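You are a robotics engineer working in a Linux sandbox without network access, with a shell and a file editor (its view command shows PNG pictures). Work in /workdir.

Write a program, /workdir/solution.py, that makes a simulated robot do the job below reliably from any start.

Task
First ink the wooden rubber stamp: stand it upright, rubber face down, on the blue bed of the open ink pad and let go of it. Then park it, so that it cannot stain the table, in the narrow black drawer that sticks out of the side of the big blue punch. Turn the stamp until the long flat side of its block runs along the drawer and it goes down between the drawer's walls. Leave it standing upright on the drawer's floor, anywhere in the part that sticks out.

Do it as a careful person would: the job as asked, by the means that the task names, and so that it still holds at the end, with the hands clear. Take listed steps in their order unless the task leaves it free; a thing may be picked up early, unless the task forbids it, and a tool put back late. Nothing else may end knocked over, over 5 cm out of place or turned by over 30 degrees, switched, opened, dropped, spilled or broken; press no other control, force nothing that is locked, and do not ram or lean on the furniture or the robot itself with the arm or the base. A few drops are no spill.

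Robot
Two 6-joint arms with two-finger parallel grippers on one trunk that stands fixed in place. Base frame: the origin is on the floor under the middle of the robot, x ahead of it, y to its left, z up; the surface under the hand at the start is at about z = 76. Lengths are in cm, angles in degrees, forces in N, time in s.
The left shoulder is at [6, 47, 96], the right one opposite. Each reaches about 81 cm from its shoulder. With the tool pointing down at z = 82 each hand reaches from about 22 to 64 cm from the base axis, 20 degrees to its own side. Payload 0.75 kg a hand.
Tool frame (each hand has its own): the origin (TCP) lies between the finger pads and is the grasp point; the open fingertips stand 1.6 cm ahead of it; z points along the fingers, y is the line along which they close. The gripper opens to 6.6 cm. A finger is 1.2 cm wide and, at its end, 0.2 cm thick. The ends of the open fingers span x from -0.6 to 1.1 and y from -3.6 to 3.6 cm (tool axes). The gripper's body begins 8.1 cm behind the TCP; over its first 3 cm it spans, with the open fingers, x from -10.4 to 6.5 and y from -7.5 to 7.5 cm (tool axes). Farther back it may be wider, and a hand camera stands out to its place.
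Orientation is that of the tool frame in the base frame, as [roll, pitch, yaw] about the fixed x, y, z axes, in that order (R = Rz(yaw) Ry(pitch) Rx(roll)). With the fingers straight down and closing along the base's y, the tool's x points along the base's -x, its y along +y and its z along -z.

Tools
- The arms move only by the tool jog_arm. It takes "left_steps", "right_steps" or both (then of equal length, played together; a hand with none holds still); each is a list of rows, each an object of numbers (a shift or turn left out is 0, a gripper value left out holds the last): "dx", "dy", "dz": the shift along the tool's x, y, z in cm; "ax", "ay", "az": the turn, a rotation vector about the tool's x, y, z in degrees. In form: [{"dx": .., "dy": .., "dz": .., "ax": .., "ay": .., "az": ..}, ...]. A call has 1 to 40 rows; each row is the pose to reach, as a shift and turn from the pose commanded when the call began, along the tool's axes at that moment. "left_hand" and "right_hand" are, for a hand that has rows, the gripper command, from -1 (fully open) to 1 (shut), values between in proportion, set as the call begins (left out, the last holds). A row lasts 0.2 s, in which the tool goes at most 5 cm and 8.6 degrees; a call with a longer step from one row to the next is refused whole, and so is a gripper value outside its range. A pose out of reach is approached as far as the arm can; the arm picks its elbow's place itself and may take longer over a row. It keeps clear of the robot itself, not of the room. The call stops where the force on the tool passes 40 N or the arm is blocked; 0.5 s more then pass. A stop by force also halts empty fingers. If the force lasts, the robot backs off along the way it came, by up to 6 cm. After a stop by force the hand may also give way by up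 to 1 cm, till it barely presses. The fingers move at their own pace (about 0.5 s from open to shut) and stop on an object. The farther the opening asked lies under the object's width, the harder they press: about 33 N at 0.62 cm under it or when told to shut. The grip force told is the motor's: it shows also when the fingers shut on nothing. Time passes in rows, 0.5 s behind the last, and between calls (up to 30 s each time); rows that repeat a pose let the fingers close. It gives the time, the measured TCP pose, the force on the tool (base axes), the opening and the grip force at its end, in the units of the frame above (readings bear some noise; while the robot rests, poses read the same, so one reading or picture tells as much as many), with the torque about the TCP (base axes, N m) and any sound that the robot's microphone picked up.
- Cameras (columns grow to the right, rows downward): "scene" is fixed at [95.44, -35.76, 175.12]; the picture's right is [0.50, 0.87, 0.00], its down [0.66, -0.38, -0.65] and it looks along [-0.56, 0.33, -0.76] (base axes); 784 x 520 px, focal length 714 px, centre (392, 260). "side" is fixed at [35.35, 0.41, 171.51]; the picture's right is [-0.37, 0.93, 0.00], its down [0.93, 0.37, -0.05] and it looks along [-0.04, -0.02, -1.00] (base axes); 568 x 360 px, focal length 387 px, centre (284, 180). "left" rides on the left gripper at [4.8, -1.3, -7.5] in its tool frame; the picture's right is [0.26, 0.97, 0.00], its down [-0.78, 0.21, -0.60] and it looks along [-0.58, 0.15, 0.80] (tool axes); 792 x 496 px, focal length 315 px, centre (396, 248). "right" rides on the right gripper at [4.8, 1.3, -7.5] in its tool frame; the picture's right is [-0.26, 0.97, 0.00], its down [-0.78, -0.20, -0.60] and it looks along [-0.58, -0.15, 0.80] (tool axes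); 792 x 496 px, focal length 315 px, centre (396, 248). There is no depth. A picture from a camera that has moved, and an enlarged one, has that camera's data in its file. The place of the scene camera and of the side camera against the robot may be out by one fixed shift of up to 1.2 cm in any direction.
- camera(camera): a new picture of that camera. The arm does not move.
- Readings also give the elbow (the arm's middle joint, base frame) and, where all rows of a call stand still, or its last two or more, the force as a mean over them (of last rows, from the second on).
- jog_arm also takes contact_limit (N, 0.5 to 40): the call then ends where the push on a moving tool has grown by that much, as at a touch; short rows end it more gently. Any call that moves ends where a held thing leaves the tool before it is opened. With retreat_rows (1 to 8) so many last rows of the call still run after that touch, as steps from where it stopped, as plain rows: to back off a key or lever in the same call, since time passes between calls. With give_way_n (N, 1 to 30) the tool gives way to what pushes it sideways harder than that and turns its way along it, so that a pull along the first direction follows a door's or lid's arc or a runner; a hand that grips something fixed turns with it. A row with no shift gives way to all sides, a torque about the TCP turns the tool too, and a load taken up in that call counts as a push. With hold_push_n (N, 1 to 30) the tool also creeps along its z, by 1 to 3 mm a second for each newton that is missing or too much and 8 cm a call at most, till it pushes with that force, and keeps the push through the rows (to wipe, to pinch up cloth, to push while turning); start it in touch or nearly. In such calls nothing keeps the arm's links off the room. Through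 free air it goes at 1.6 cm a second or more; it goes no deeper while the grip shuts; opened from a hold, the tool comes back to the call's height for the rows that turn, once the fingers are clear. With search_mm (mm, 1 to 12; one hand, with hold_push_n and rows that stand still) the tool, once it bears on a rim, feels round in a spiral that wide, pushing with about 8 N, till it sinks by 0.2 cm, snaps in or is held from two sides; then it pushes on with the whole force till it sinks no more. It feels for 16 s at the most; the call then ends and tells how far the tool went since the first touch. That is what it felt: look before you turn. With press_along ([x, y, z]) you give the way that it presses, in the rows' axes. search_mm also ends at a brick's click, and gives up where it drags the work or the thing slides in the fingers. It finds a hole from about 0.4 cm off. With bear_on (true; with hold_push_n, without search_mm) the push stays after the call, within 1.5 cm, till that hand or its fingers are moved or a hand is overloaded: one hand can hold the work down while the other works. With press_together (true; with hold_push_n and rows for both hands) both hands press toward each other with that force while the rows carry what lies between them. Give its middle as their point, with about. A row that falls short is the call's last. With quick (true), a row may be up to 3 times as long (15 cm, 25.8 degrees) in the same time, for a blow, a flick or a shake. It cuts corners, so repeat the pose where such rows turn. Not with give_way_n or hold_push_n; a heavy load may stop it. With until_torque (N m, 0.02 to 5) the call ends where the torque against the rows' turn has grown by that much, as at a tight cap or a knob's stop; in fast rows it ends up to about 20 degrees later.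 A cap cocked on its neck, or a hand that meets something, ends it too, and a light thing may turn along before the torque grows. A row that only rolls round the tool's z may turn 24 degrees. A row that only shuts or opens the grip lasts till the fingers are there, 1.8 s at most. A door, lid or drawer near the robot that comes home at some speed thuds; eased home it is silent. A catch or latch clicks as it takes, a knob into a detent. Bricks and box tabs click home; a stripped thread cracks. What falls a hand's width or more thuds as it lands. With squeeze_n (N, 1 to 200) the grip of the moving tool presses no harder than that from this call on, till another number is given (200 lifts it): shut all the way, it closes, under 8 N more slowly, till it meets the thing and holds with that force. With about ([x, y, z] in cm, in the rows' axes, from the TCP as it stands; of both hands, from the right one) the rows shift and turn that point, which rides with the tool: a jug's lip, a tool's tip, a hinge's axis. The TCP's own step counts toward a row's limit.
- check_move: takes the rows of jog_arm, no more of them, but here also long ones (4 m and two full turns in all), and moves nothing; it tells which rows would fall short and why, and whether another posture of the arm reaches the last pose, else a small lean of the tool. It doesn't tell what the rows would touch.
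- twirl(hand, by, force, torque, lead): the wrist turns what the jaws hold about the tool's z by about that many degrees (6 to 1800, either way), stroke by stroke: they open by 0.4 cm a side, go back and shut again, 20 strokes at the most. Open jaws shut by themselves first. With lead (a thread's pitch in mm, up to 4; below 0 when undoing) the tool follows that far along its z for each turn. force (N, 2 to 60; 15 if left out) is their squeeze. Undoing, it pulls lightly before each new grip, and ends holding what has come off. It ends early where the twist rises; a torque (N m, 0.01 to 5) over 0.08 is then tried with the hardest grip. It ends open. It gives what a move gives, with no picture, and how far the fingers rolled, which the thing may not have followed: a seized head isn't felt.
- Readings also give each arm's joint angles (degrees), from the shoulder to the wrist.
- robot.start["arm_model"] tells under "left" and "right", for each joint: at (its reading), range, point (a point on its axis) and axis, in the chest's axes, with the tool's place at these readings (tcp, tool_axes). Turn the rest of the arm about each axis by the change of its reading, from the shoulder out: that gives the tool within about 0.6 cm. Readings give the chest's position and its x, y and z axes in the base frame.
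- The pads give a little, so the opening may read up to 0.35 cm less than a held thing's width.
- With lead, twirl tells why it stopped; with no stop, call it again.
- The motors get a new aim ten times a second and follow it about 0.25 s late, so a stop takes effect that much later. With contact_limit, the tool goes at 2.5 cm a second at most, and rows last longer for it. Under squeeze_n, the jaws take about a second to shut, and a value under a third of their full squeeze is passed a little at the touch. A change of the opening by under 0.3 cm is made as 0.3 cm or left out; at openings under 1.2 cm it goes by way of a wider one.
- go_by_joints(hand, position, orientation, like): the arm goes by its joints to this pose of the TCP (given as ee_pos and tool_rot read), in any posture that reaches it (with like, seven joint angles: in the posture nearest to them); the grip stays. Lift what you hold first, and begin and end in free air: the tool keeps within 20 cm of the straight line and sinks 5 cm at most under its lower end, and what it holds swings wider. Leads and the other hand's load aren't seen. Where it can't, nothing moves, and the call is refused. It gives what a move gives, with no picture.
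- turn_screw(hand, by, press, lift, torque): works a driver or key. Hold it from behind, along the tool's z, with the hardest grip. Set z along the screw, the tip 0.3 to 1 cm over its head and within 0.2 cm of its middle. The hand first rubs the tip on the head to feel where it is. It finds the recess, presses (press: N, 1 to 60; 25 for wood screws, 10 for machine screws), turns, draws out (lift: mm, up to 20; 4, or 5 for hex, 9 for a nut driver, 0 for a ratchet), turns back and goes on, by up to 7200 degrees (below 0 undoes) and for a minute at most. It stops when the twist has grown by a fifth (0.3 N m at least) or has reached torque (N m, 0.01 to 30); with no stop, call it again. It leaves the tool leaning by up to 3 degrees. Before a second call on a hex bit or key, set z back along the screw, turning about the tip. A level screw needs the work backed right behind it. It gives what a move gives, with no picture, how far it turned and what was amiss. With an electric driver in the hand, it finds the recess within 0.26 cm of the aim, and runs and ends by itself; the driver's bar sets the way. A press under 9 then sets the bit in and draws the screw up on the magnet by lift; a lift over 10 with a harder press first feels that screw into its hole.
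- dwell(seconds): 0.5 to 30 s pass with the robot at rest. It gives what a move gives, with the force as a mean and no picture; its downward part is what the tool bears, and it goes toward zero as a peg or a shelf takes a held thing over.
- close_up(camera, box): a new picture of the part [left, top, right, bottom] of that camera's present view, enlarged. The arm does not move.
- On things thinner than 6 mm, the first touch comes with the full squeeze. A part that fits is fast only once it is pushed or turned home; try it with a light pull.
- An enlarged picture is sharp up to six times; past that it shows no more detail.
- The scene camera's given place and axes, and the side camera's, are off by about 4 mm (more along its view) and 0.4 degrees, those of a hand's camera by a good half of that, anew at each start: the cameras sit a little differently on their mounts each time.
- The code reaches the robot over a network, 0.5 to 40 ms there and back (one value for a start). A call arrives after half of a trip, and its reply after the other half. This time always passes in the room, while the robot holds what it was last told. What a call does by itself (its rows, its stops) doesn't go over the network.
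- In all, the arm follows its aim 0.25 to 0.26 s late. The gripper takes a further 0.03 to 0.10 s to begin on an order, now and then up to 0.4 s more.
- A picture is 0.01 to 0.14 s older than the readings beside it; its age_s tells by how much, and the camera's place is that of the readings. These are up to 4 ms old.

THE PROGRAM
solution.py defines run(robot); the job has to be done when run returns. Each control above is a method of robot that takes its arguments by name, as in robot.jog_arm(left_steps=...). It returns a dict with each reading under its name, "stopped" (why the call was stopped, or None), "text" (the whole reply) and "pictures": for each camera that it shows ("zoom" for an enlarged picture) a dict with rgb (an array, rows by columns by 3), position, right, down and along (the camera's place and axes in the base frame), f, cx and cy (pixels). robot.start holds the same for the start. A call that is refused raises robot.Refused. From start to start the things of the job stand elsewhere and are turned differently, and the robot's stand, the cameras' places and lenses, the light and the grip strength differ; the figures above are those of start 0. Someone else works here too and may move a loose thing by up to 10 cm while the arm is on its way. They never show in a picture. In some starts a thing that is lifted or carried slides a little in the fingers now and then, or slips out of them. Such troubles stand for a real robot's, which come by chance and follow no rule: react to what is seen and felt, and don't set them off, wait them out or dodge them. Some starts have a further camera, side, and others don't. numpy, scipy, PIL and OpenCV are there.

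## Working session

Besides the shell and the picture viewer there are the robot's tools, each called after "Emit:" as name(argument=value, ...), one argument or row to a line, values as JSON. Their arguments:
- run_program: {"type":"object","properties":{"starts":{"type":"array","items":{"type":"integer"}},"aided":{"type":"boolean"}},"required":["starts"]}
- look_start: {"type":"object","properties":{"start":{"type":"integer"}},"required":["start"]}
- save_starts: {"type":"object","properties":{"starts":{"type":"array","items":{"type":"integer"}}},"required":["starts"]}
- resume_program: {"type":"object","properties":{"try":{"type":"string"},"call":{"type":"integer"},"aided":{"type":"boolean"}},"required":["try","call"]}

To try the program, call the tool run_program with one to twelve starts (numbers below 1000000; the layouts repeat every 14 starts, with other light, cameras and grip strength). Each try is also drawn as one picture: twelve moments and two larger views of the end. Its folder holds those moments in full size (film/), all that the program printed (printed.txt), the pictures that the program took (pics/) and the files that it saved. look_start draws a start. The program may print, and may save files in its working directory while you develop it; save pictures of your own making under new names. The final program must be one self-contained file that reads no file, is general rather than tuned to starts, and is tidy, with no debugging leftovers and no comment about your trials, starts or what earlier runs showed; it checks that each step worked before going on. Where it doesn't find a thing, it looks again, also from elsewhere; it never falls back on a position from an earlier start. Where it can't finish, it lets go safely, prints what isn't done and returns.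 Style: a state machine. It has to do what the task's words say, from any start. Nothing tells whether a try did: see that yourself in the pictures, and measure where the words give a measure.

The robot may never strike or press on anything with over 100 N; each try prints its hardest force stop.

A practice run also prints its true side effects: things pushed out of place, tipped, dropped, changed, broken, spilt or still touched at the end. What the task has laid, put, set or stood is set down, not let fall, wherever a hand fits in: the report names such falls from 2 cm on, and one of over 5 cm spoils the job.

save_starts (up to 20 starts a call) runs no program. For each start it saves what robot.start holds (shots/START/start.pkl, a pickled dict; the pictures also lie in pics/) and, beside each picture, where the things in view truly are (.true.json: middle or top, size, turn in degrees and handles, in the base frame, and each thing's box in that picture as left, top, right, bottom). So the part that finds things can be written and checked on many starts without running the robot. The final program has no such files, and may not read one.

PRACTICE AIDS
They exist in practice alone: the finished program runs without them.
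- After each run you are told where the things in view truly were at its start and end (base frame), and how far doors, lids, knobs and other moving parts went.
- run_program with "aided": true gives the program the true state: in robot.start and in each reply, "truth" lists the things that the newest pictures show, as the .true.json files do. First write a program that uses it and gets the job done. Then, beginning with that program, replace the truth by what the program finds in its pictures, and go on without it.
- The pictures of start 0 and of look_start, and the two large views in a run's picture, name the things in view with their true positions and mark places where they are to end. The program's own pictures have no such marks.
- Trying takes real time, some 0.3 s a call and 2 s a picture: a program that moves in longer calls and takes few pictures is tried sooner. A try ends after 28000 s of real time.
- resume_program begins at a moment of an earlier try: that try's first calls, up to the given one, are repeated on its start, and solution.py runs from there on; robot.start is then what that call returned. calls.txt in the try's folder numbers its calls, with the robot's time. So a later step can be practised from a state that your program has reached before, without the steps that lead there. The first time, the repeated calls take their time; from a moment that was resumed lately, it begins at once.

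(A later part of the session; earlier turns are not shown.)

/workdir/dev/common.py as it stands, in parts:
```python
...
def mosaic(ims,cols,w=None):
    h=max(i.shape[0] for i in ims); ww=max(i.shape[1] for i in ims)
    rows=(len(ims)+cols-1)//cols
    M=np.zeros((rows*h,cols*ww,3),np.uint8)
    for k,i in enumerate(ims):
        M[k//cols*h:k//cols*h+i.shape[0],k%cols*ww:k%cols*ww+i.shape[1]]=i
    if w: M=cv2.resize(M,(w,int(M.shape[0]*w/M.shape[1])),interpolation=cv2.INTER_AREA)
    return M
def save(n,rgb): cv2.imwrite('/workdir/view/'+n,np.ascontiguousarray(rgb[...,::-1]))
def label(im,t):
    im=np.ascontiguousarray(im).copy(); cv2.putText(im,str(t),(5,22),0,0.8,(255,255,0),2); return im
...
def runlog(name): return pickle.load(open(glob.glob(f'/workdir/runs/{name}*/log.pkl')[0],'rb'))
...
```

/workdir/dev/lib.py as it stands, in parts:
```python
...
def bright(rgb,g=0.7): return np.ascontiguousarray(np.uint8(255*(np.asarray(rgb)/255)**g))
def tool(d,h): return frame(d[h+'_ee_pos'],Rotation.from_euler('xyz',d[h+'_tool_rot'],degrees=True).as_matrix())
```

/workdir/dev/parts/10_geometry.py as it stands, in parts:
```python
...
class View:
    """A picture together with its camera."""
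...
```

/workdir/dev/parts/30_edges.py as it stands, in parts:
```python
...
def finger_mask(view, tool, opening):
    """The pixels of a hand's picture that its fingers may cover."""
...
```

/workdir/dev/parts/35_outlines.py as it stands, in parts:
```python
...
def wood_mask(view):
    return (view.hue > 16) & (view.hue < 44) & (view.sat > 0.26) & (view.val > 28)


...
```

```bash
cd /workdir/dev; cat parts/40_robot.py parts/50_plan.py parts/60_job.py parts/90_log.py; cat common.py lib.py
```

```text
# ---------------------------------------------------------------------------
# The robot: readings, pictures and moves.
# ---------------------------------------------------------------------------

class Trouble(Exception):
    """A step did not work out; the job goes on from a fresh look."""


class Rig:
    """The robot with its newest readings."""

    def __init__(self, robot):
        self.robot = robot
        self.readings = dict(robot.start)
        self.fixed_cameras = [name for name in ("scene", "side") if name in robot.start["pictures"]]
        self.arms = [Arm(self, name) for name in ("left", "right")]

    def call(self, control, **arguments):
        reply = getattr(self.robot, control)(**arguments)
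        self.readings.update(reply)
        return reply

    def look(self, camera):
        return View(self.call("camera", camera=camera)["pictures"][camera])

    def look_closer(self, camera, view, point, radius):
        """An enlarged picture of what lies within radius of a point of the view."""
        half = min(radius * view.scale(point) / view.size[1], 0.5) * view.size
        middle = np.clip(view.project(point), half, view.size - half)
        box = [int(edge) for edge in np.r_[middle - half, middle + half]]
        return View(self.call("close_up", camera=camera, box=box)["pictures"]["zoom"])


class Arm:
    """One arm.

    Its soft joints trail the command, so the command is tracked beside the reading. The hand is
    truly turned a few degrees from what is read; skew holds that turn as last seen in a picture.
    """

    ROW_KEYS = ("dx", "dy", "dz", "ax", "ay", "az")

    def __init__(self, rig, name):
        self.rig, self.name = rig, name
        model = rig.readings["arm_model"][name]
        shoulder, elbow, wrist = (np.array(model["point"][joint]) for joint in (1, 3, 5))
        self.shoulder = shoulder + rig.readings["chest position"]
        self.upper, self.fore = norm(elbow - shoulder), norm(wrist - elbow)
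        self.hand = norm(model["tcp"] - wrist)
        self.skew = np.eye(3)
        self.sent = self.read_pose()
        self.mount, self.mount_rating = np.zeros(3), 0.0

    def reading(self, key):
        return self.rig.readings[f"{self.name}_{key}"]

    def read_pose(self):
        return frame(self.reading("ee_pos"),
                     Rotation.from_euler("xyz", self.reading("tool_rot"), degrees=True).as_matrix())

    @property
    def pose(self):
        return turned(self.read_pose(), self.skew)

    @property
    def command(self):
        return turned(self.sent, self.skew)

    @property
    def opening(self):
        return self.reading("opening")

    def look(self):
        """The hand's picture, with its camera put where the fingers in it show it to be."""
        view, tool = self.rig.look(self.name), self.pose
        view.turn_about(tool[:3, 3], self.skew)
        if self.opening > 6:
            offset, rating = camera_offset(view, tool, self.opening)
            if rating > max(self.mount_rating, 0.25):
                self.mount, self.mount_rating = offset, rating
        view.eye -= tool[:3, :3] @ self.mount
        view.hidden = finger_mask(view, tool, self.opening)
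        return view

    def level_by(self, seen, yaw=None):
        """Correct the skew so that a thing seen by this hand stands level; returns its level pose."""
        correction = turn((yaw_of(seen) if yaw is None else yaw) * UP) @ seen[:3, :3].T
        self.skew = correction @ self.skew
        tip = self.pose[:3, 3]
        return frame(tip, correction) @ frame(-tip) @ seen

    def play(self, poses, **options):
        """Command these poses, one a row. Returns why the arm stopped early, or None."""
        for first in range(0, len(poses), 40):
            batch = [turned(pose, self.skew.T) for pose in poses[first:first + 40]]
            rows = [dict(zip(self.ROW_KEYS, step_between(np.eye(4), inverse(self.sent) @ pose).tolist()))
                    for pose in batch]
            stopped = self.rig.call("jog_arm", **{f"{self.name}_steps": rows}, **options)["stopped"]
            self.sent = batch[-1]
            lag = step_between(self.pose, self.command)
            if stopped or norm(lag[:3]) > 5 or norm(lag[3:]) > 10:
                self.sent = self.read_pose()
                return stopped or "it fell short"
        return None

    def move(self, *targets, pace=2.0):
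        """Go through the targets in straight lines, at pace cm a row."""
        poses, last = [], self.command
        for target in targets:
            step = step_between(last, target)
            count = 1 + int(max(norm(step[:3]) / pace, norm(step[3:]) / min(4 * pace, 7)))
            poses += [nudged(last, step * share) for share in np.linspace(0, 1, count + 1)[1:]]
            last = target
        stopped = self.play(poses)
        if stopped:
            raise Trouble(f"the {self.name} arm stopped: {stopped}")

    def move_by(self, step, pace=1.0):
        self.move(nudged(self.command, step), pace=pace)

    def settle(self, target, within=0.15, pace=1.0, tries=6):
        """Correct the command until the reading is at the target."""
        for _ in range(tries):
            miss = step_between(self.pose, target)
            if norm(miss[:3]) < within and norm(miss[3:]) < 1 + 3 * within:
                return
            self.move_by(miss, pace)

    def grip(self, command, **options):
        self.play([self.command] * 4, **{f"{self.name}_hand": command}, **options)

    def joints(self, poses):
        """Wrist and elbow for an array of tool poses."""
        wrist = poses[..., :3, 3] - self.hand * poses[..., :3, 2]
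        span = np.minimum(norm(wrist - self.shoulder), self.upper + self.fore - 0.01)[..., None]
        toward = unit(wrist - self.shoulder)
        along = (span ** 2 + self.upper ** 2 - self.fore ** 2) / (2 * span)
        rise = np.sqrt(np.maximum(self.upper ** 2 - along ** 2, 0)) * unit(UP - toward * toward[..., 2:])
        return wrist, self.shoulder + along * toward + rise

    def strain(self, poses):
        """0 for a pose that is easy to reach, 1 at the limit of a joint or near a singular posture."""
        wrist, elbow = self.joints(poses)
        out = wrist - self.shoulder
        forearm, pointing = unit(wrist - elbow), poses[..., :3, 2]
        elbow_axis, wrist_axis = unit(np.cross(UP, out)), unit(np.cross(forearm, pointing))

        def angle(a, b):
            return np.degrees(np.arccos(np.clip((a * b).sum(axis=-1), -1, 1)))

        full = self.upper + self.fore
        measures = [(norm(out), full - 7, full - 0.8), (norm(out), 20, 14), (norm(out[..., :2]), 15, 7),
                    (angle(forearm, pointing), 35, 12), (angle(forearm, pointing), 100, 122),
                    (angle(elbow_axis, wrist_axis), 50, 120), (angle(wrist_axis, poses[..., :3, 1]), 110, 165)]
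        return np.max([np.maximum((value - easy) / (limit - easy), 0) for value, easy, limit in measures], axis=0)


# ---------------------------------------------------------------------------
# Choosing a grasp. The knob is a ball, so the hand may come from any side.
# ---------------------------------------------------------------------------

PINCH = np.array([0.3, 0.0, 0.2])  # where the middle of the knob belongs, in tool axes
STAND_OFF = 7.0                    # the hand begins its approach this far from the knob
ROBOT_PLATE = np.array([[[-24.0, -61.0, 77.0], [18.0, 61.0, 82.5]]])

# The hand as balls (x, y, z, radius): rail, both camera housings, open fingers, wrist.
HAND_BALLS = np.array(
    [[x, y, -8.3, 1.7] for x in (-1.2, 1.2) for y in (-6.2, -3.1, 0, 3.1, 6.2)]
    + [[-8.0, 0, -10.8, 3.0], [-4.5, 0, -11.0, 2.0], [5.4, 0, -8.2, 2.0]]
    + [[x, y, -4.8, 1.5] for x in (-1.0, 1.2) for y in (-4.4, 4.4)]
    + [[0.2, y, -2.0, 1.3] for y in (-4.0, 4.0)]
    + [[0, 0, z, 3.5] for z in (-12.0, -16.0, -20.0)])


def hand_axes(heading, lean):
    """Tool axes with the fingers leaning from straight down toward the heading."""
    return turn(heading * UP) @ turn([0, -lean, 0]) @ np.diag([-1.0, 1.0, -1.0])


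def backed_off(poses, distance):
    return poses @ frame([0, 0, -distance])


def raised(poses, height):
    return frame(height * UP) @ poses


def gap_to_boxes(points, boxes):
    outside = np.maximum(boxes[:, 0] - points[..., None, :], points[..., None, :] - boxes[:, 1])
    return (norm(np.maximum(outside, 0)) + np.minimum(outside.max(axis=-1), 0)).min(axis=-1)


def clearance(poses, punch):
    """The gap between the hand and the punch, the robot's plate or low things on the table."""
    balls = HAND_BALLS[:, :3] @ np.swapaxes(poses[..., :3, :3], -1, -2) + poses[..., None, :3, 3]
    gaps = np.minimum(balls[..., 2] - TABLE - 1.5, gap_to_boxes(balls, ROBOT_PLATE))
    if punch is not None:
        boxes = np.concatenate([DRAWER_BOXES, PUNCH_BOXES])
        gaps = np.minimum(gaps, gap_to_boxes(carry(inverse(punch), balls), boxes))
    return (gaps - HAND_BALLS[:, 3]).min(axis=-1)


def awkwardness(arm, poses, punch):
    """A cost for each pose: about 0 if easy, over 10 if out of reach or touching something."""
    strain, gap = arm.strain(poses), clearance(poses, punch)
    return (3 * strain ** 2 + 100 * np.maximum(strain - 0.9, 0)
            + 0.4 * np.maximum(4.5 - gap, 0) ** 2 + 10 * np.maximum(1 - gap, 0))


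class Transfer:
    """The easiest way to take the standing stamp and stand it at the goal: arm, heading, lean."""

    def __init__(self, arms, stamp, goal, punch):
        options = [(heading, lean) for heading in range(-180, 180, 10) for lean in range(0, 61, 5)]
        knob = carry(stamp, KNOB)
        takes = np.array([frame(knob, hand_axes(*option)) for option in options]) @ frame(-PINCH)
        leaning = ((np.array(options)[:, 1] - 15) / 20) ** 2
        self.cost = np.inf
        for arm in arms:
            taking = np.maximum(awkwardness(arm, takes, punch), awkwardness(arm, raised(takes, 4), punch))
            nearest = wrap(yaw_of(goal) - yaw_of(stamp), 180)
            for swing in (nearest, nearest - np.copysign(180, nearest)):
                puts = level(carry(goal, KNOB), swing) @ frame(-knob) @ takes
                halfway = level((knob + carry(goal, KNOB)) / 2 + 4 * UP, swing / 2) @ frame(-knob) @ takes
                costs = taking + leaning + (swing / 120) ** 2 + np.max(
                    [awkwardness(arm, poses, punch) for poses in (halfway, raised(puts, 5), puts)], axis=0)
                best = np.argmin(costs)
                if costs[best] < self.cost:
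                    self.cost, self.arm, self.swing = costs[best], arm, swing
                    self.heading, self.lean = options[best]
                    self.take, self.put = takes[best], puts[best]


def route(arm, start, end, punch):
    """Poses for the empty hand, swinging round the shoulder, raised and drawn in as far as need be."""
    def polar(pose):
        out = pose[:3, 3] - arm.shoulder
        heading = bearing(pose[:3, 1]) - 90
        rest = turn_vector(hand_axes(heading, 0).T @ pose[:3, :3])
        return np.r_[bearing(out), norm(out[:2]), pose[2, 3], wrap(heading - bearing(out)), rest]

    def pose_at(values):
        place = arm.shoulder * [1, 1, 0] + turn(values[0] * UP) @ [values[1], 0, values[2]]
        return frame(place, hand_axes(values[0] + values[3], 0) @ turn(values[4:]))

    shares = np.linspace(0, 1, 13)[1:, None]
    direct = polar(start) * (1 - shares) + polar(end) * shares
    bulge = np.minimum(1.5 * np.sin(np.pi * shares), 1)
    routes = [(0.2 * (rise + abs(pull)), np.array([pose_at(values) for values in
                                              direct + bulge * [0, -pull, rise, 0, 0, 0, 0]]))
              for rise in (2, 6, 10) for pull in (0, 5, 10, -5)]
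    return min(routes, key=lambda way: way[0] + awkwardness(arm, way[1], punch).sum())[1]


# ---------------------------------------------------------------------------
# The job.
# ---------------------------------------------------------------------------

SPOT_IN_DRAWER = np.array([6.3, 0.0, DRAWER_FLOOR])


class Job:
    def __init__(self, robot):
        self.rig = Rig(robot)
        self.stamp = self.bed = self.punch = None
        self.arm = self.plan = self.held = None
        self.inked = False

    def run(self):
        state = self.survey
        while state:
            state = state()

    @property
    def goal(self):
        return self.punch @ frame(SPOT_IN_DRAWER) if self.inked else self.bed

    def survey(self):
        view = View(self.rig.robot.start["pictures"]["scene"])
        self.stamp = find_stamp(view, (0, 0)).pose
        self.bed = find_bed(view, (0, 0)).pose
        for heap in chad_heaps(view):
            pose, rating, count = drawer_around(self.rig.look_closer("scene", view, heap, 14), heap)
            print("drawer", rating, count)
            if rating > 0.5:
                self.punch = pose
                break
        return self.approach

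    def park(self, arm):
        if norm((arm.pose[:3, 3] - arm.shoulder)[:2]) > 30:
            arm.move(*route(arm, arm.command, frame(arm.shoulder + [25, 0, 4], hand_axes(0, 0)), self.punch), pace=4)

    def approach(self):
        self.plan = Transfer(self.rig.arms, self.stamp, self.goal, self.punch)
        arm = self.arm = self.plan.arm
        print("plan", arm.name, self.plan.cost, self.plan.heading, self.plan.lean, self.plan.swing)
        for other in self.rig.arms:
            if other is not arm:
                self.park(other)
        arm.move(*route(arm, arm.command, backed_off(self.plan.take, STAND_OFF), self.punch), pace=4)
        for distance in (3.5, 0, 0, 0):
            fit = find_stamp(arm.look(), (2, 4), self.stamp[2, 3])
            self.stamp = arm.level_by(fit.pose)
            target = backed_off(frame(carry(self.stamp, KNOB), self.plan.take[:3, :3]) @ frame(-PINCH), distance)
            miss = step_between(arm.pose, target)
            print("stamp", self.stamp[:3, 3], yaw_of(self.stamp), fit.share, fit.doubt, "miss", miss, "skew", turn_vector(arm.skew), arm.mount)
            if norm(miss[:3]) < 0.2:
                break
            arm.settle(target)
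        return self.grasp

    def see_held(self, view):
        guess = self.arm.pose @ self.held
        outline = Outline(view, wood_mask(view) & near_stamp(view, guess, 1.5), view.smooth[..., 0] - view.smooth[..., 2])
        fit = Fit(outline, rays_past_stamp, guess, [0.5, 0.5, 0.5, 8, 8, 8], KNOB)
        held = inverse(self.arm.pose) @ fit.pose
        print("held", carry(held, KNOB), step_between(self.held, held)[3:], fit.share, fit.doubt, self.arm.opening)
        self.held = held
        view.hidden |= near_stamp(view, fit.pose, 0.35)

    def grasp(self):
        arm = self.arm
        self.held = inverse(arm.pose) @ self.stamp
        arm.grip(1)
        self.see_held(arm.look())
        arm.settle(raised(arm.pose, TABLE + 4.2 - self.stamp[2, 3]), 0.4)
        self.see_held(arm.look())
        return self.carry

    def carry(self):
        arm = self.arm
        start = arm.pose @ self.held
        swing = self.plan.swing + wrap(yaw_of(self.goal) - yaw_of(start) - self.plan.swing, 180)
        hover = 4.5 if self.inked else 2.2
        end = self.goal[:3, 3] + hover * UP
        length = norm(end - start[:3, 3])
        place, yaw = start[:3, 3], yaw_of(start)
        stop = max(0, 1 - 8 / length)
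        arm.move(*[level(place + (end - place) * [stop * s, stop * s, s], yaw + swing * s) @ inverse(self.held) for s in np.linspace(0, 1, 9)[1:]], pace=1.5)
        yaw += swing
        for turn_ in range(5):
            view = arm.look()
            self.see_held(view)
            if self.inked:
                pose, rating, count = fit_drawer(view, self.punch, np.array([1.2, 1.2, 0.8, 2, 2, 3]))
                print("drawer", step_between(self.punch, pose), rating, count)
                self.punch = arm.level_by(pose, yaw_of(self.punch))
            else:
                fit = find_bed(view, (1, 3), self.bed)
                if fit:
                    print("bed", step_between(self.bed, fit.pose), fit.share, fit.doubt)
                    self.bed = arm.level_by(fit.pose)
            yaw += wrap(yaw_of(self.goal) - yaw, 180)
            target = level(self.goal[:3, 3] + hover * UP, yaw) @ inverse(self.held)
            miss = step_between(arm.pose @ self.held, target @ self.held)
            print("miss", miss, "skew", turn_vector(arm.skew))
            if norm(miss[:2]) < 0.3:
                break
            arm.settle(target, 0.2)
        return self.lower

    def lower(self):
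        arm = self.arm
        height = (arm.pose @ self.held)[2, 3] - self.goal[2, 3]
        arm.settle(raised(arm.pose, 1.2 - height), 0.2)
        arm.look()
        slow = 0
        for _ in range(16):
            before = arm.pose[2, 3]
            arm.move_by(np.r_[0, 0, -0.25, 0, 0, 0])
            print("down", before - arm.pose[2, 3], (arm.pose @ self.held)[:3, 3] - self.goal[:3, 3], arm.reading("force"), arm.reading("ft_torque"))
            slow += before - arm.pose[2, 3] < 0.1
            if slow >= 4:
                break
        self.see_held(arm.look())
        arm.grip(-0.4)
        arm.look()
        arm.move(backed_off(arm.command, STAND_OFF), pace=1.0)
        arm.grip(-1)
        self.stamp = arm.level_by(find_stamp(arm.look(), (2, 4), self.goal[2, 3]).pose)
        if self.inked:
            self.park(arm)
            self.rig.look("scene")
            return None
        self.inked = True
        return self.approach


def run(robot):
    Job(robot).run()


# practice-only logger
import pickle as _pickle, traceback as _tb, io as _io, sys as _sys
np.set_printoptions(precision=2, suppress=True, linewidth=220)
_run = run
class _Spy:
    def __init__(s, robot): s._r = robot; s.start = robot.start; s.Refused = robot.Refused; s.log = [('start', {}, robot.start)]; s.last = None
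    def __getattr__(s, n):
        def f(**k):
            r = getattr(s._r, n)(**k); s.log.append((n, k, r))
            if r.get('stopped') or r.get('sound'): print('   #%d' % (len(s.log) - 1), n, 'STOPPED', r.get('stopped'), r.get('sound'))
            extra = [l for l in r['text'].split('\n') if n == 'jog_arm' and not l.startswith(('left_', 'right_', 'time', 'chest', 'left joints', 'right joints'))]
            if extra: print('   #%d' % (len(s.log) - 1), extra)
            t = [t for t in r.get('truth') or [] if t['name'] == 'rubber stamp']
            if r['pictures']: print('   #%d' % (len(s.log) - 1), k.get('camera'), *(('true', t[0]['centre'], t[0].get('yaw'), t[0].get('tilt')) if t else ()))
            return r
        return f
def run(robot):
    spy = _Spy(robot); out = _sys.stdout; _sys.stdout = buf = _io.StringIO()
    try: _run(spy)
    except Exception: print(_tb.format_exc())
    finally:
        _sys.stdout = out; open('log.txt', 'w').write(buf.getvalue()); _pickle.dump(spy.log, open('log.pkl', 'wb'))
        print('\n'.join(buf.getvalue().strip().split('\n')[-1:]))
import pickle, json, glob, os, numpy as np, cv2
def load(s):
    d=pickle.load(open(f'/workdir/shots/{s}/start.pkl','rb'))
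    T={}
    for f in glob.glob(f'/workdir/shots/{s}/pics/*.true.json'):
        for t in json.load(open(f))['things']:
            n=t['name']+('_top' if 'top' in t else '')
            T.setdefault(n,t)
    if int(s)>=14:
        for f in glob.glob(f'/workdir/shots/{int(s)%14}/pics/*.true.json'):
            for t in json.load(open(f))['things']:
                T.setdefault(t['name']+('_top' if 'top' in t else ''),dict(t,hidden=True))
    return d,T
def mosaic(ims,cols,w=None):
    h=max(i.shape[0] for i in ims); ww=max(i.shape[1] for i in ims)
    rows=(len(ims)+cols-1)//cols
    M=np.zeros((rows*h,cols*ww,3),np.uint8)
    for k,i in enumerate(ims):
        M[k//cols*h:k//cols*h+i.shape[0],k%cols*ww:k%cols*ww+i.shape[1]]=i
    if w: M=cv2.resize(M,(w,int(M.shape[0]*w/M.shape[1])),interpolation=cv2.INTER_AREA)
    return M
def save(n,rgb): cv2.imwrite('/workdir/view/'+n,np.ascontiguousarray(rgb[...,::-1]))
def label(im,t):
    im=np.ascontiguousarray(im).copy(); cv2.putText(im,str(t),(5,22),0,0.8,(255,255,0),2); return im
def rd(p): return cv2.imread(p)[...,::-1]
def runlog(name): return pickle.load(open(glob.glob(f'/workdir/runs/{name}*/log.pkl')[0],'rb'))
def starts(): return sorted(int(s) for s in os.listdir('/workdir/shots'))
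def proj(p,X):
    d=np.asarray(X,float)-p['position']; z=d@p['along']
    return np.stack([p['cx']+p['f']*(d@p['right'])/z,p['cy']+p['f']*(d@p['down'])/z],-1)
def drawer_truth(T):
    d=T['punch drawer_top']; a=np.radians(d['yaw']); u=np.array([np.cos(a),np.sin(a),0])
    o=np.array(d['top'])+5.4*u; o[2]=76
    return o,a
from common import *
for _f in sorted(glob.glob('/workdir/dev/parts/[1-8]*.py')): exec(compile(open(_f).read(),_f,'exec'))
np.set_printoptions(precision=2,suppress=True,linewidth=200)
def draw_lines(im,v,P,pieces,col=(255,255,0)):
    for e in carry(P,np.array(pieces)):
        if v.depth(e).min()>1: cv2.polylines(im,[np.int32(np.clip(v.project(e),-5e3,5e3)*16)],False,col,1,cv2.LINE_AA,4)
def bright(rgb,g=0.7): return np.ascontiguousarray(np.uint8(255*(np.asarray(rgb)/255)**g))
def tool(d,h): return frame(d[h+'_ee_pos'],Rotation.from_euler('xyz',d[h+'_tool_rot'],degrees=True).as_matrix())
```

```bash
cd /workdir/runs; ls; cat 008_start1/log.txt; ls 008_start1/pics | head -60; cat 008_start1/calls.txt | head -20
```

```text
002_start0
003_start12
003_start2
003_start3
003_start4
003_start6
003_start8
008_start1
   #1 scene true [39.0, -7.0, 79.9] -90.0 0
drawer 0.5458570895702524 135
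plan right 0.3579707594166396 110 25 -38.633142972921846
   #4 right true [39.0, -7.0, 79.9] -90.0 0
stamp [39.36 -7.16 76.34] 87.19314837791855 1.0 [0.04 0.1  0.09 0.81 0.38 0.56] miss [-1.37  1.33 -3.19  1.09  3.08  0.25] skew [-1.28 -2.85 -0.03] [-0.23  0.22  0.07]
   #7 right true [39.0, -7.0, 79.9] -90.0 0
stamp [39.3  -7.26 76.38] 86.91670687035216 1.0 [0.03 0.08 0.07 0.78 0.31 0.51] miss [-0.59  1.15 -3.16  0.02  0.11 -0.19] skew [-1.39 -2.8  -0.03] [-0.26  0.2   0.08]
   #9 right true [39.0, -7.0, 79.9] -90.0 0
stamp [39.26 -7.19 76.35] 86.73018219812057 0.9936305732484076 [0.02 0.07 0.05 0.73 0.3  0.48] miss [-0.07  0.1   0.01 -0.44 -0.15 -0.13] skew [-0.91 -2.61 -0.04] [-0.27  0.2   0.06]
   #11 right true [39.0, -7.0, 79.9] -90.0 0
held [0.24 0.02 0.17] [ 0.11 -0.62  0.05] 1.0 [0.04 0.08 0.04 0.76 0.48 0.4 ] 2.89
   #14 right true [39.1, -6.9, 83.7] -90.0 0
held [0.27 0.03 0.13] [ 0.38 -0.63 -0.15] 1.0 [0.05 0.09 0.04 0.85 0.53 0.41] 2.87
   #16 right true [33.2, 2.6, 83.5] -125.0 1
held [0.36 0.04 0.13] [ 0.12 -0.1  -0.29] 1.0 [0.05 0.08 0.04 0.8  0.55 0.41] 2.87
bed [-0.84  0.43  0.1  -0.35 -0.03 -2.26] 1.0 [0.15 0.3  0.43 1.15 2.26 0.84]
miss [-4.97  7.68  0.   -0.07 -0.01 -2.6 ] skew [-0.56 -2.59 -0.04]
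   #23 right true [28.2, 10.2, 83.2] -128.0 2
held [0.36 0.03 0.08] [0.11 0.16 0.17] 1.0 [0.05 0.08 0.05 0.81 0.55 0.42] 2.87
bed [-0.14 -0.47 -0.19  0.06  0.13  0.48] 1.0 [0.65 0.62 0.98 2.93 2.85 0.47]
miss [-0.05 -0.21  0.05  0.9  -0.07  0.86] skew [-0.62 -2.72 -0.04]
   #27 right true [28.2, 10.1, 82.1] -128.0 2
down 0.29999999999999716 [0.08 0.01 0.79] [0.2, 0.2, 4.7] [-0.34, 0.21, 0.07]
down 0.25 [ 0.07 -0.    0.54] [0.2, -0.2, 4.3] [-0.34, 0.17, 0.05]
down 0.1700000000000017 [0.11 0.07 0.37] [2.0, 3.4, 5.1] [-0.37, 0.14, 0.06]
down 0.04000000000000625 [0.16 0.18 0.32] [2.0, 5.7, 6.6] [-0.38, 0.13, 0.07]
down 0.009999999999990905 [0.21 0.27 0.31] [2.5, 4.5, 7.8] [-0.33, 0.08, 0.05]
down 0.020000000000010232 [0.22 0.32 0.29] [-0.7, -2.1, 7.8] [-0.28, 0.05, 0.06]
down 0.01999999999999602 [0.26 0.47 0.27] [1.1, 1.8, 9.4] [-0.31, 0.05, 0.04]
   #35 right true [28.3, 10.4, 81.3] -128.0 1
held [0.31 0.05 0.19] [ 0.15 -0.11  0.02] 0.9618320610687023 [0.05 0.08 0.05 0.8  0.54 0.43] 2.87
   #37 right true [28.3, 10.4, 81.3] -128.0 0
   #40 right true [28.3, 10.4, 81.3] -128.0 0
plan left 3.011945450123419 -20 35 42.54905295044489
   #43 left true [28.3, 10.4, 81.3] -128.0 0
stamp [28.72 11.72 76.91] 55.18032347280209 0.8484848484848485 [0.1  0.02 0.08 0.36 0.61 1.  ] miss [ 1.69  0.84 -3.56 -0.17  1.95 -0.4 ] skew [-0.1  -1.53  0.01] [ 0.08 -0.02 -0.19]
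   #46 left true [28.3, 10.4, 81.3] -128.0 0
stamp [28.87 11.69 77.04] 55.16575543675133 0.7702702702702703 [0.09 0.03 0.05 0.36 0.69 0.96] miss [ 2.02 -0.66 -2.69  0.36  0.35 -0.01] skew [-0.29 -1.86  0.01] [ 0.08 -0.02 -0.18]
   #49 left true [28.3, 10.4, 81.3] -128.0 0
stamp [28.82 11.57 77.16] 55.422339102996716 0.7532467532467533 [0.07 0.02 0.04 0.32 0.65 0.89] miss [-0.16 -0.08  0.11 -0.05 -0.31 -0.17] skew [-0.12 -1.65  0.01] [ 0.08 -0.02 -0.18]
   #54 left true [28.3, 10.4, 81.3] -128.0 0
stamp [28.9  11.6  77.13] 55.21863374257363 0.7371794871794872 [0.07 0.02 0.04 0.33 0.69 0.92] miss [ 0.16  0.11  0.06 -0.14  0.01  0.21] skew [-0.13 -1.72  0.01] [ 0.11 -0.07 -0.26]
   #57 left true [28.4, 10.5, 81.3] -128.0 0
held [0.22 0.03 0.13] [ 0.01 -0.03 -0.26] 0.6451612903225806 [0.08 0.04 0.04 0.45 0.77 0.86] 2.84
   #60 left true [28.4, 10.5, 84.4] -128.0 0
held [0.25 0.05 0.11] [-0.04 -0.19  0.21] 0.6451612903225806 [0.08 0.04 0.04 0.46 0.79 0.83] 2.84
   #62 left true [47.0, 10.6, 86.3] -92.0 1
held [0.18 0.02 0.14] [ 0.04  0.02 -0.12] 0.6730769230769231 [0.08 0.04 0.04 0.45 0.76 0.85] 2.84
drawer [-1.02  1.19 -0.43 -0.82  0.2   1.5 ] 0.7259337416727576 68
miss [ 7.26  1.18 -0.58 -0.48  0.15  1.77] skew [ 0.67 -1.92 -1.5 ]
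   #64 left true [54.1, 11.9, 85.7] -89.0 1
held [0.17 0.01 0.13] [ 0.02 -0.23 -0.07] 0.6666666666666666 [0.08 0.04 0.04 0.46 0.75 0.83] 2.84
drawer [-0.05 -0.31 -0.13 -1.51 -0.77 -0.57] 0.7037868406724117 34
miss [-0.13 -0.07  0.06 -1.53 -0.56 -0.91] skew [ 2.18 -1.12 -0.96]
   #71 left true [54.0, 11.9, 82.0] -89.0 1
down -0.030000000000001137 [0.01 0.13 0.77] [3.3, -3.1, -0.7] [0.26, 0.25, 0.25]
down -0.04000000000000625 [0.11 0.01 0.81] [8.5, -9.3, 0.1] [0.23, 0.26, 0.27]
down -0.009999999999990905 [ 0.18 -0.09  0.82] [4.5, -4.3, 0.3] [0.14, 0.19, 0.23]
down -0.010000000000005116 [ 0.23 -0.12  0.83] [1.2, -0.9, 2.2] [0.26, 0.25, 0.24]
   #76 left true [54.2, 11.6, 82.1] -89.0 1
held [0.18 0.04 0.17] [-0.02  0.08  0.18] 0.6777777777777778 [0.09 0.04 0.04 0.48 0.8  0.86] 2.84
   #78 left true [54.3, 11.6, 81.7] -89.0 0
   #81 left true [54.3, 11.6, 81.7] -89.0 0
   #83 scene true [54.3, 11.6, 81.7] -89.0 0
000_left.json
000_left.png
000_right.json
000_right.png
000_scene.json
000_scene.png
000_side.json
000_side.png
001_zoom.json
001_zoom.png
005_right.json
005_right.png
008_right.json
008_right.png
010_right.json
010_right.png
013_right.json
013_right.png
016_right.json
016_right.png
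018_right.json
018_right.png
026_right.json
026_right.png
031_right.json
031_right.png
040_right.json
040_right.png
042_right.json
042_right.png
046_right.json
046_right.png
050_left.json
050_left.png
054_left.json
054_left.png
057_left.json
057_left.png
063_left.json
063_left.png
066_left.json
066_left.png
069_left.json
069_left.png
072_left.json
072_left.png
074_left.json
074_left.png
082_left.json
082_left.png
088_left.json
088_left.png
090_left.json
090_left.png
094_left.json
094_left.png
096_scene.json
096_scene.png
1 0.2 s close_up
2 4.6 s jog_arm
3 9.9 s jog_arm
4 9.9 s camera
5 11.4 s jog_arm
6 12.1 s jog_arm
7 12.1 s camera
8 13.6 s jog_arm
9 13.6 s camera
10 15.3 s jog_arm
11 15.3 s camera
12 16.7 s jog_arm
13 17.8 s jog_arm
14 17.8 s camera
15 20.2 s jog_arm
16 20.2 s camera
17 23.0 s jog_arm
18 23.7 s jog_arm
19 24.4 s jog_arm
20 25.1 s jog_arm
```

View /workdir/runs/008_start1/film.png

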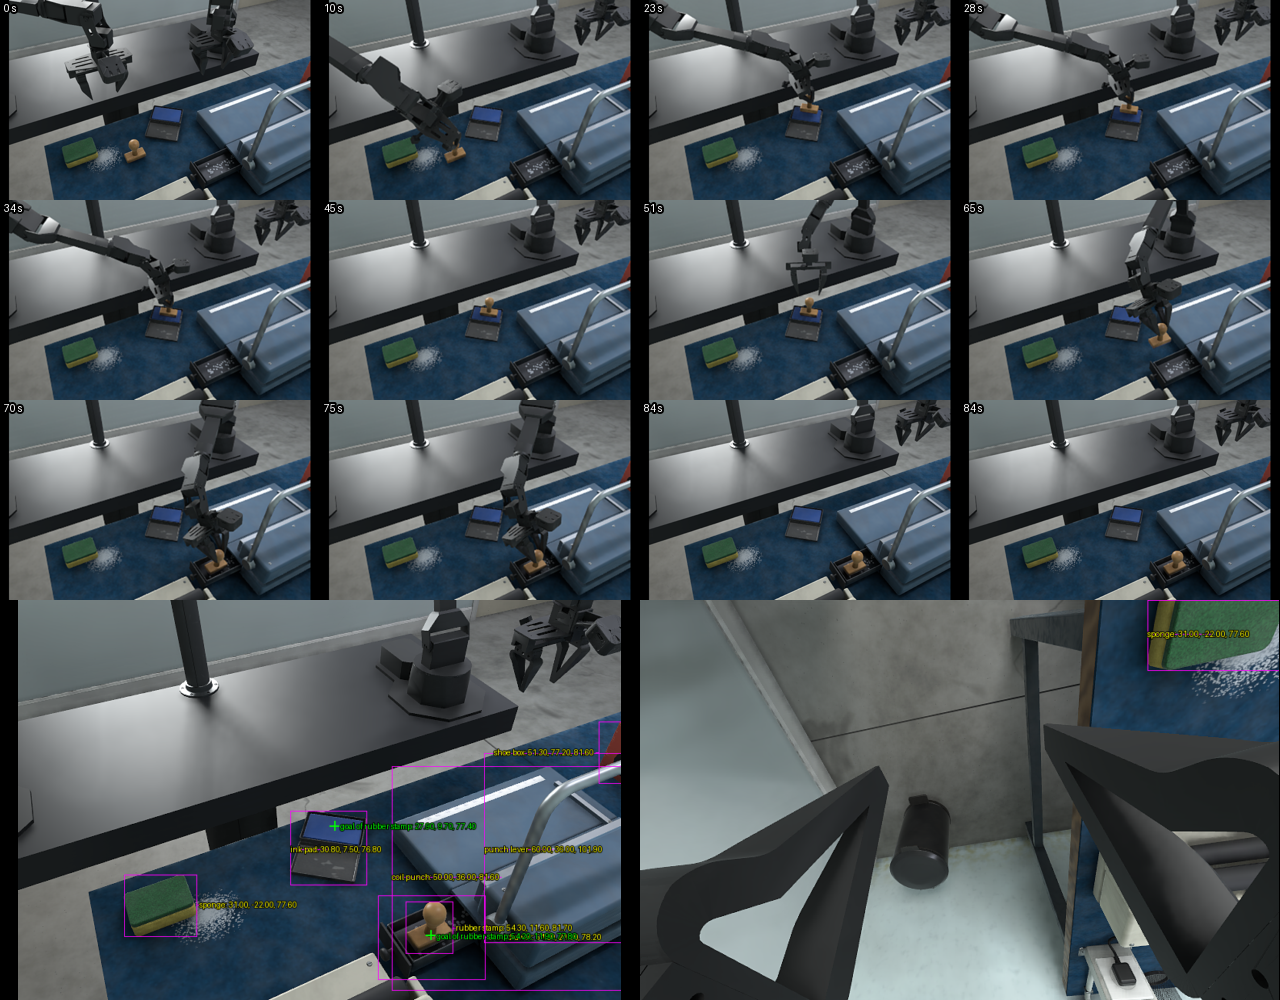

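```bash
cd /workdir/dev; cat > v1.py <<'E'
from lib import *
L=runlog('008')
ims=[]
for i,(n,k,r) in enumerate(L):
    if n=='camera' and k['camera'] in('left','right'):
        h=k['camera']; v=View(r['pictures'][h]); im=bright(v.rgb)
        m=finger_mask(v,tool(r,h),r[h+'_opening'])
        c=cv2.findContours(m.astype(np.uint8),cv2.RETR_LIST,cv2.CHAIN_APPROX_NONE)[0]
        cv2.drawContours(im,c,-1,(255,0,0),1)
        c=cv2.findContours(wood_mask(v).astype(np.uint8),cv2.RETR_LIST,cv2.CHAIN_APPROX_NONE)[0]
        cv2.drawContours(im,c,-1,(0,255,0),1)
        if i in (4,9,16,23,27,35,40,43,60,62,64,76): ims.append(label(im,i))
save('r8.png',mosaic(ims,3,1800))
E
python3 v1.py
```

```text
Traceback (most recent call last):
  File "/workdir/dev/v1.py", line 7, in <module>
    m=finger_mask(v,tool(r,h),r[h+'_opening'])
                    ~~~~^^^^^
  File "/workdir/dev/lib.py", line 8, in tool
    def tool(d,h): return frame(d[h+'_ee_pos'],Rotation.from_euler('xyz',d[h+'_tool_rot'],degrees=True).as_matrix())
                                ~^^^^^^^^^^^^^
KeyError: 'right_ee_pos'
```

View /workdir/view/r8.png

```text
The path /workdir/view/r8.png does not exist. Please provide a valid path.
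```

```bash
cd /workdir/dev; sed -i 's/^for i,(n,k,r) in enumerate(L):/R={}\nfor i,(n,k,r) in enumerate(L):\n    R.update(r); r=R/' v1.py; python3 v1.py; python3 - <<'E'
from common import *
L=runlog('008')
print(L[4][2].keys()); print(L[4][2]['text']); print(L[3][2].keys()); print(L[3][2]['text'])
E
```

```text
dict_keys(['stopped', 'text', 'taken', 'truth', 'pictures'])
taken
dict_keys(['stopped', 'text', 'time_s', 'left_ee_pos', 'left_tool_rot', 'left_force', 'left_ft_torque', 'left_opening', 'left_grasp_force', 'left_joint angles', 'left_elbow', 'right_ee_pos', 'right_tool_rot', 'right_force', 'right_ft_torque', 'right_opening', 'right_grasp_force', 'right_joint angles', 'right_elbow', "right joints allow a turn about the tool's z of", 'chest position', 'chest axes', 'truth', 'pictures'])
time_s: 9.9
left_ee_pos: [31.01, 47.02, 99.67]
left_tool_rot: [-179.3, -0.9, -179.8]
left_force: [9.7, -1.5, 2.6]
left_ft_torque: [0.06, 0.31, 0.02]
left_opening: 6.6
left_grasp_force: 0.1
left_joint angles: [-0.6, -18.6, 0.0, 121.5, 0.7, 78.1, -0.6]
left_elbow: [2.1, 47.0, 126.3]
right_ee_pos: [41.17, -9.71, 89.21]
right_tool_rot: [-179.7, 25.1, -70.1]
right_force: [-16.7, -11.0, -0.5]
right_ft_torque: [0.07, -0.33, -0.14]
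right_opening: 6.6
right_grasp_force: 0.1
right_joint angles: [37.6, 30.3, 0.0, 82.4, 27.1, 61.8, -84.1]
right_elbow: [22.11, -34.62, 118.91]
right joints allow a turn about the tool's z of: [260.0, -90.0]
chest position: [0.0, 0.01, 96.01]
chest axes: [[1.0, 0.0, 0.0], [0.0, 1.0, 0.0], [0.0, 0.0, 1.0]]
```

View /workdir/view/r8.png

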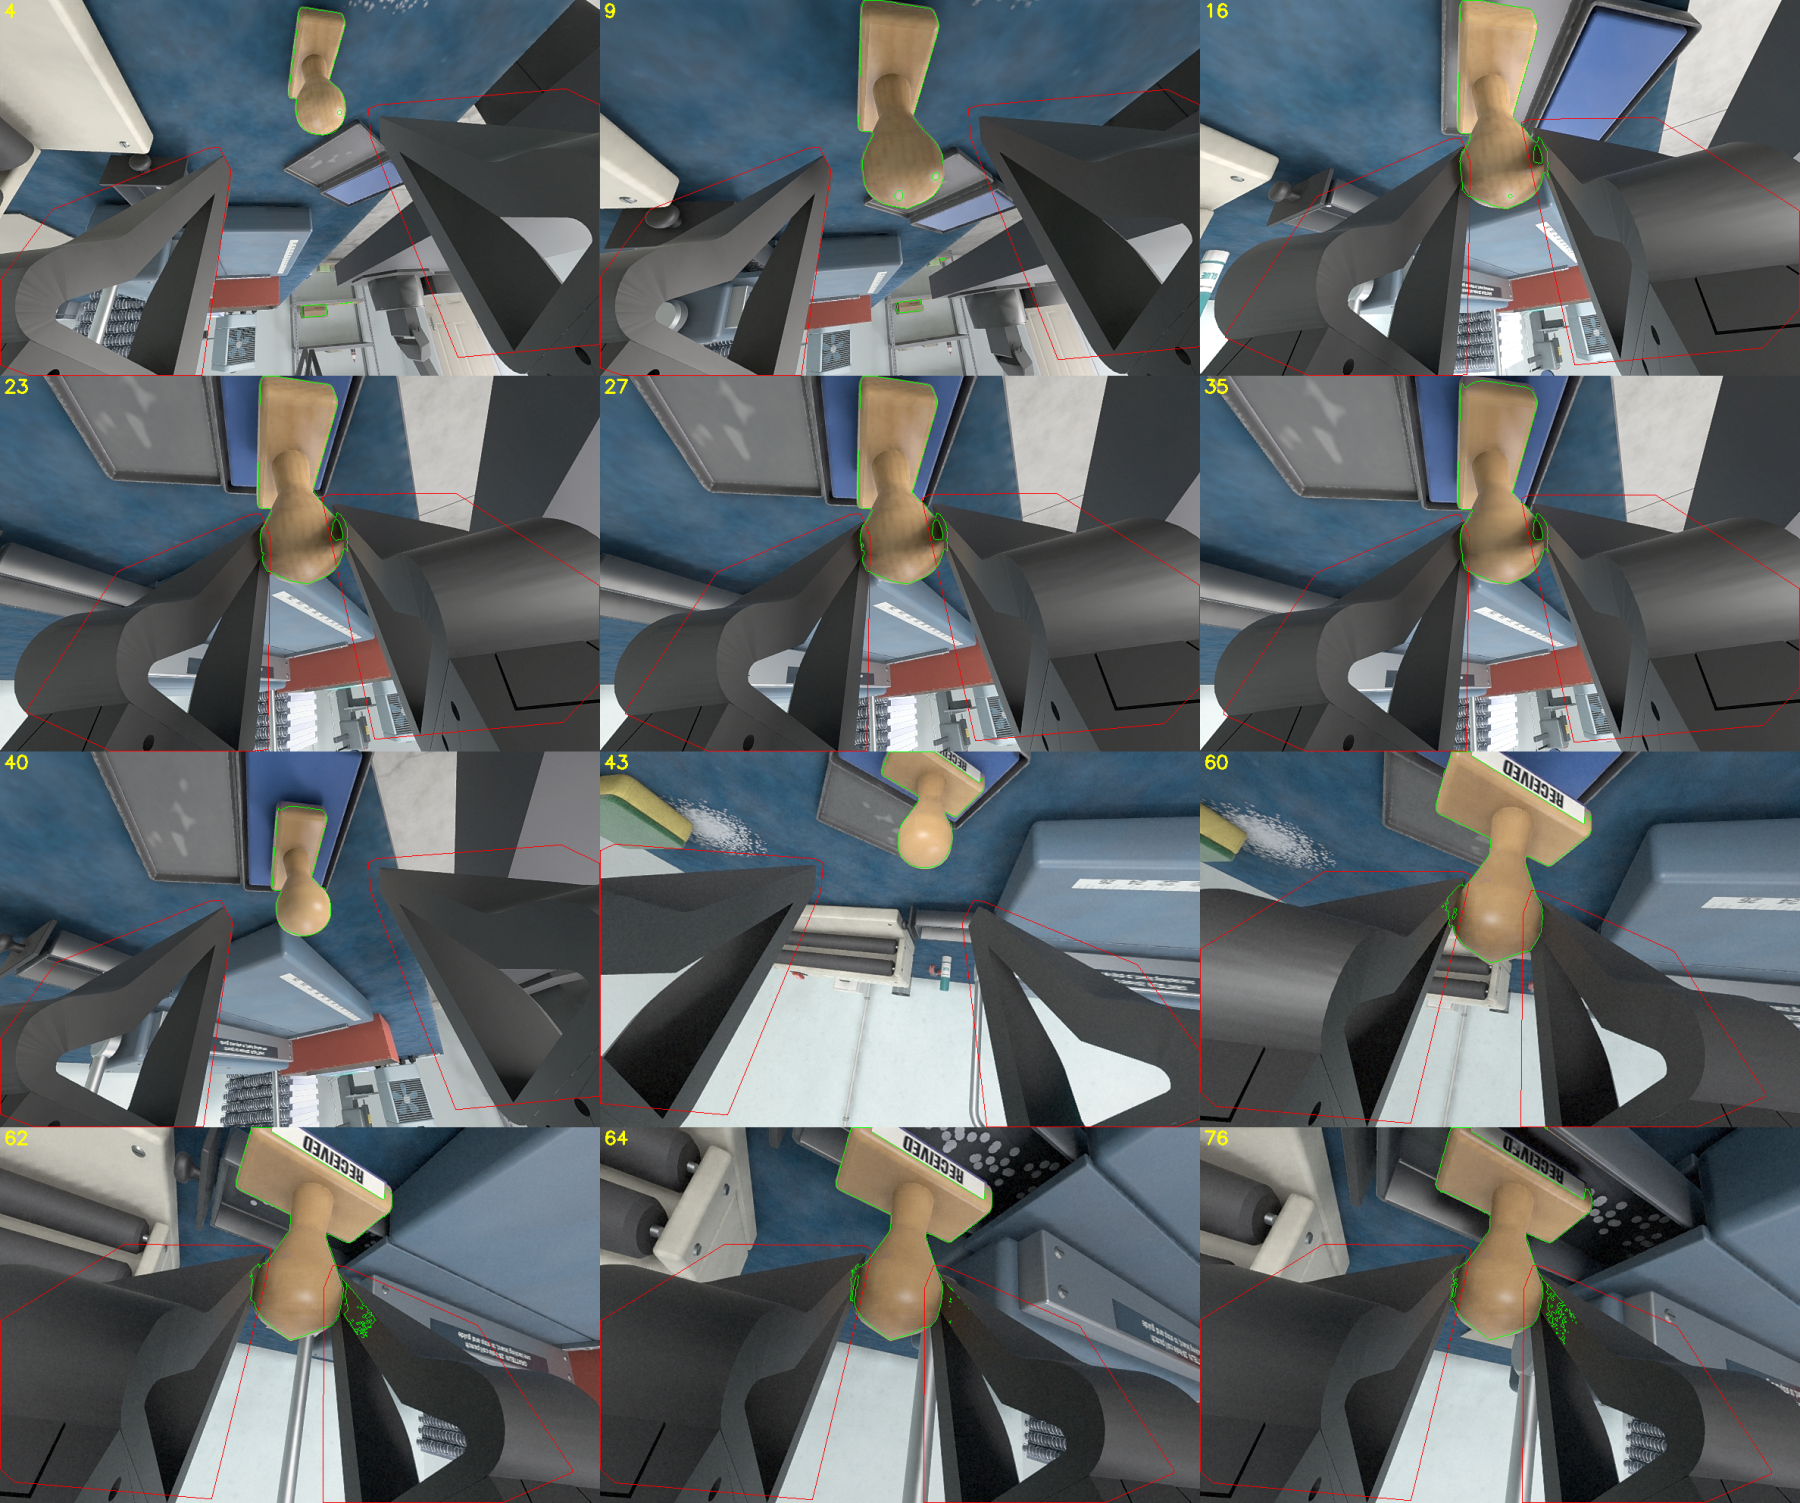

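```bash
cd /workdir/dev; cp /workdir/solution.py proto_solution.py; cat > /tmp/t_push.py <<'E'

def run(robot):
    np.set_printoptions(precision=2, suppress=True, linewidth=220)
    r=robot.start
    def show(r,t=''):
        print(t,r['time_s'],r['left_ee_pos'],r['left_tool_rot'],r['left_force'],r['stopped'],[l for l in r['text'].split('\n') if not l.startswith(('left','right','time','chest'))])
    def tr():
        print([(t['centre'],t.get('tilt')) for t in robot.camera(camera='left')['truth'] if t['name']=='rubber stamp'])
    show(r)
    R=Rotation.from_euler('xyz',r['left_tool_rot'],degrees=True).as_matrix()
    down=(R.T@[0,0,-1.]).tolist()
    for i in range(5):
        r=robot.jog_arm(left_steps=[{}]*8,hold_push_n=1.5,press_along=down); show(r)
    tr()
    r=robot.jog_arm(left_steps=[{}]*4); show(r,'rest')
    r=robot.jog_arm(left_steps=[{}]*4,left_hand=-0.4); show(r,'open')
    tr()
E
cat parts/10_geometry.py /tmp/t_push.py > /workdir/solution.py; sed -n 60,66p ../runs/008_start1/calls.txt
```

```text
60 60.8 s camera
61 64.6 s jog_arm
62 64.6 s camera
63 66.9 s jog_arm
64 66.9 s camera
65 68.5 s jog_arm
66 69.2 s jog_arm
```

Emit:
resume_program(
  try="008_start1",
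  call=63,
  aided=true,
)

```text
start 1: the program ran to its end; ended at 80 s after 9 calls; force stops 0; side effects: none; picture: runs/009_start1/film.png
truly, at the start (base frame, cm): rubber stamp middle [39.0, -7.0, 79.9], turned -90.0 degrees; ink pad top [27.9, 9.7, 77.4], turned -128.0 degrees; punch drawer top [54.2, 23.4, 77.8], turned -90.0 degrees; sponge middle [31.0, -22.0, 77.6]; ink pad middle [30.8, 7.5, 76.8], turned -128.0 degrees; chad drawer middle [54.2, 21.9, 78.2], slid to 12.0 (shut 0.0, open 12.0); punch lever middle [60.0, 36.0, 101.9], turned to -0.0 degrees (shut 0.0, open 62.0); coil punch middle [50.0, 36.0, 81.6], turned -90.0 degrees; upper rubber roller middle [62.0, -13.0, 85.1], turned to -0.0 degrees (shut 0.0, open 360.0); lower rubber roller middle [62.0, -13.0, 80.7], turned to -0.0 degrees (shut 0.0, open 360.0); coil roller middle [64.0, -13.0, 81.6], turned -90.0 degrees; roller switch middle [70.0, -24.0, 87.9], turned to -13.0 degrees (shut -13.0, open 13.0)
truly, at the end (base frame, cm): rubber stamp middle [54.5, 11.7, 81.7], turned -89.0 degrees; ink pad top [27.9, 9.7, 77.4], turned -128.0 degrees; punch drawer top [54.2, 23.4, 77.8], turned -90.0 degrees; chad drawer middle [54.2, 21.9, 78.2], slid to 12.0 (shut 0.0, open 12.0); coil punch middle [50.0, 36.0, 81.6], turned -90.0 degrees; upper rubber roller middle [62.0, -13.0, 85.1], turned to -0.0 degrees (shut 0.0, open 360.0); lower rubber roller middle [62.0, -13.0, 80.7], turned to -0.0 degrees (shut 0.0, open 360.0); ink pad middle [30.8, 7.5, 76.8], turned -128.0 degrees; coil roller middle [64.0, -13.0, 81.6], turned -90.0 degrees; punch lever middle [60.0, 36.0, 101.9], turned to -0.0 degrees (shut 0.0, open 62.0); glue stick middle [85.0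, 11.0, 80.8], turned -90.0 degrees; sponge middle [31.0, -22.0, 77.6]; backing board middle [87.0, 36.2, 76.4], turned -177.0 degrees; coil roller cord middle [86.8, -15.1, 77.1]
truly, parts that move: chad drawer slides from 0 (shut) to 120 (open) mm: 120 at the start, 120 to 120 on the way, 120 at the end; punch lever turns from 0 (shut) to 62 (open) degrees: -0 at the start, -0 to -0 on the way, -0 at the end; upper rubber roller turns from 0 (shut) to 360 (open) degrees: -0 at the start, -0 to -0 on the way, -0 at the end; lower rubber roller turns from 0 (shut) to 360 (open) degrees: -0 at the start, -0 to -0 on the way, -0 at the end; roller switch turns from -13 (shut) to 13 (open) degrees: -13 at the start, -13 to -13 on the way, -13 at the end
 66.9 [54.29, 12.72, 87.79] [179.8, 32.8, -162.5] [-15.5, 14.8, -0.3] None []
 69.0 [54.5, 12.57, 86.87] [-179.9, 32.8, -162.3] [1.6, -2.7, 5.2] None []
 71.1 [54.51, 12.58, 85.5] [-179.9, 32.7, -162.2] [-0.3, -0.5, 4.4] None []
 73.2 [54.53, 12.63, 84.15] [-180.0, 32.8, -162.3] [-1.1, -1.4, 4.1] None []
 75.4 [54.66, 12.58, 83.81] [-179.6, 33.1, -162.1] [-1.7, 2.1, 7.2] None []
 77.5 [54.69, 12.6, 83.8] [-179.6, 33.2, -162.1] [6.2, -5.9, 6.8] None []
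[([54.5, 11.7, 81.7], 0)]
rest 78.8 [54.7, 12.61, 83.8] [-179.7, 33.2, -162.1] [4.0, -5.4, 6.0] None []
open 80.3 [54.62, 12.67, 83.72] [-179.8, 33.2, -162.2] [1.6, -1.8, 3.9] None []
[([54.5, 11.7, 81.7], 0)]
```

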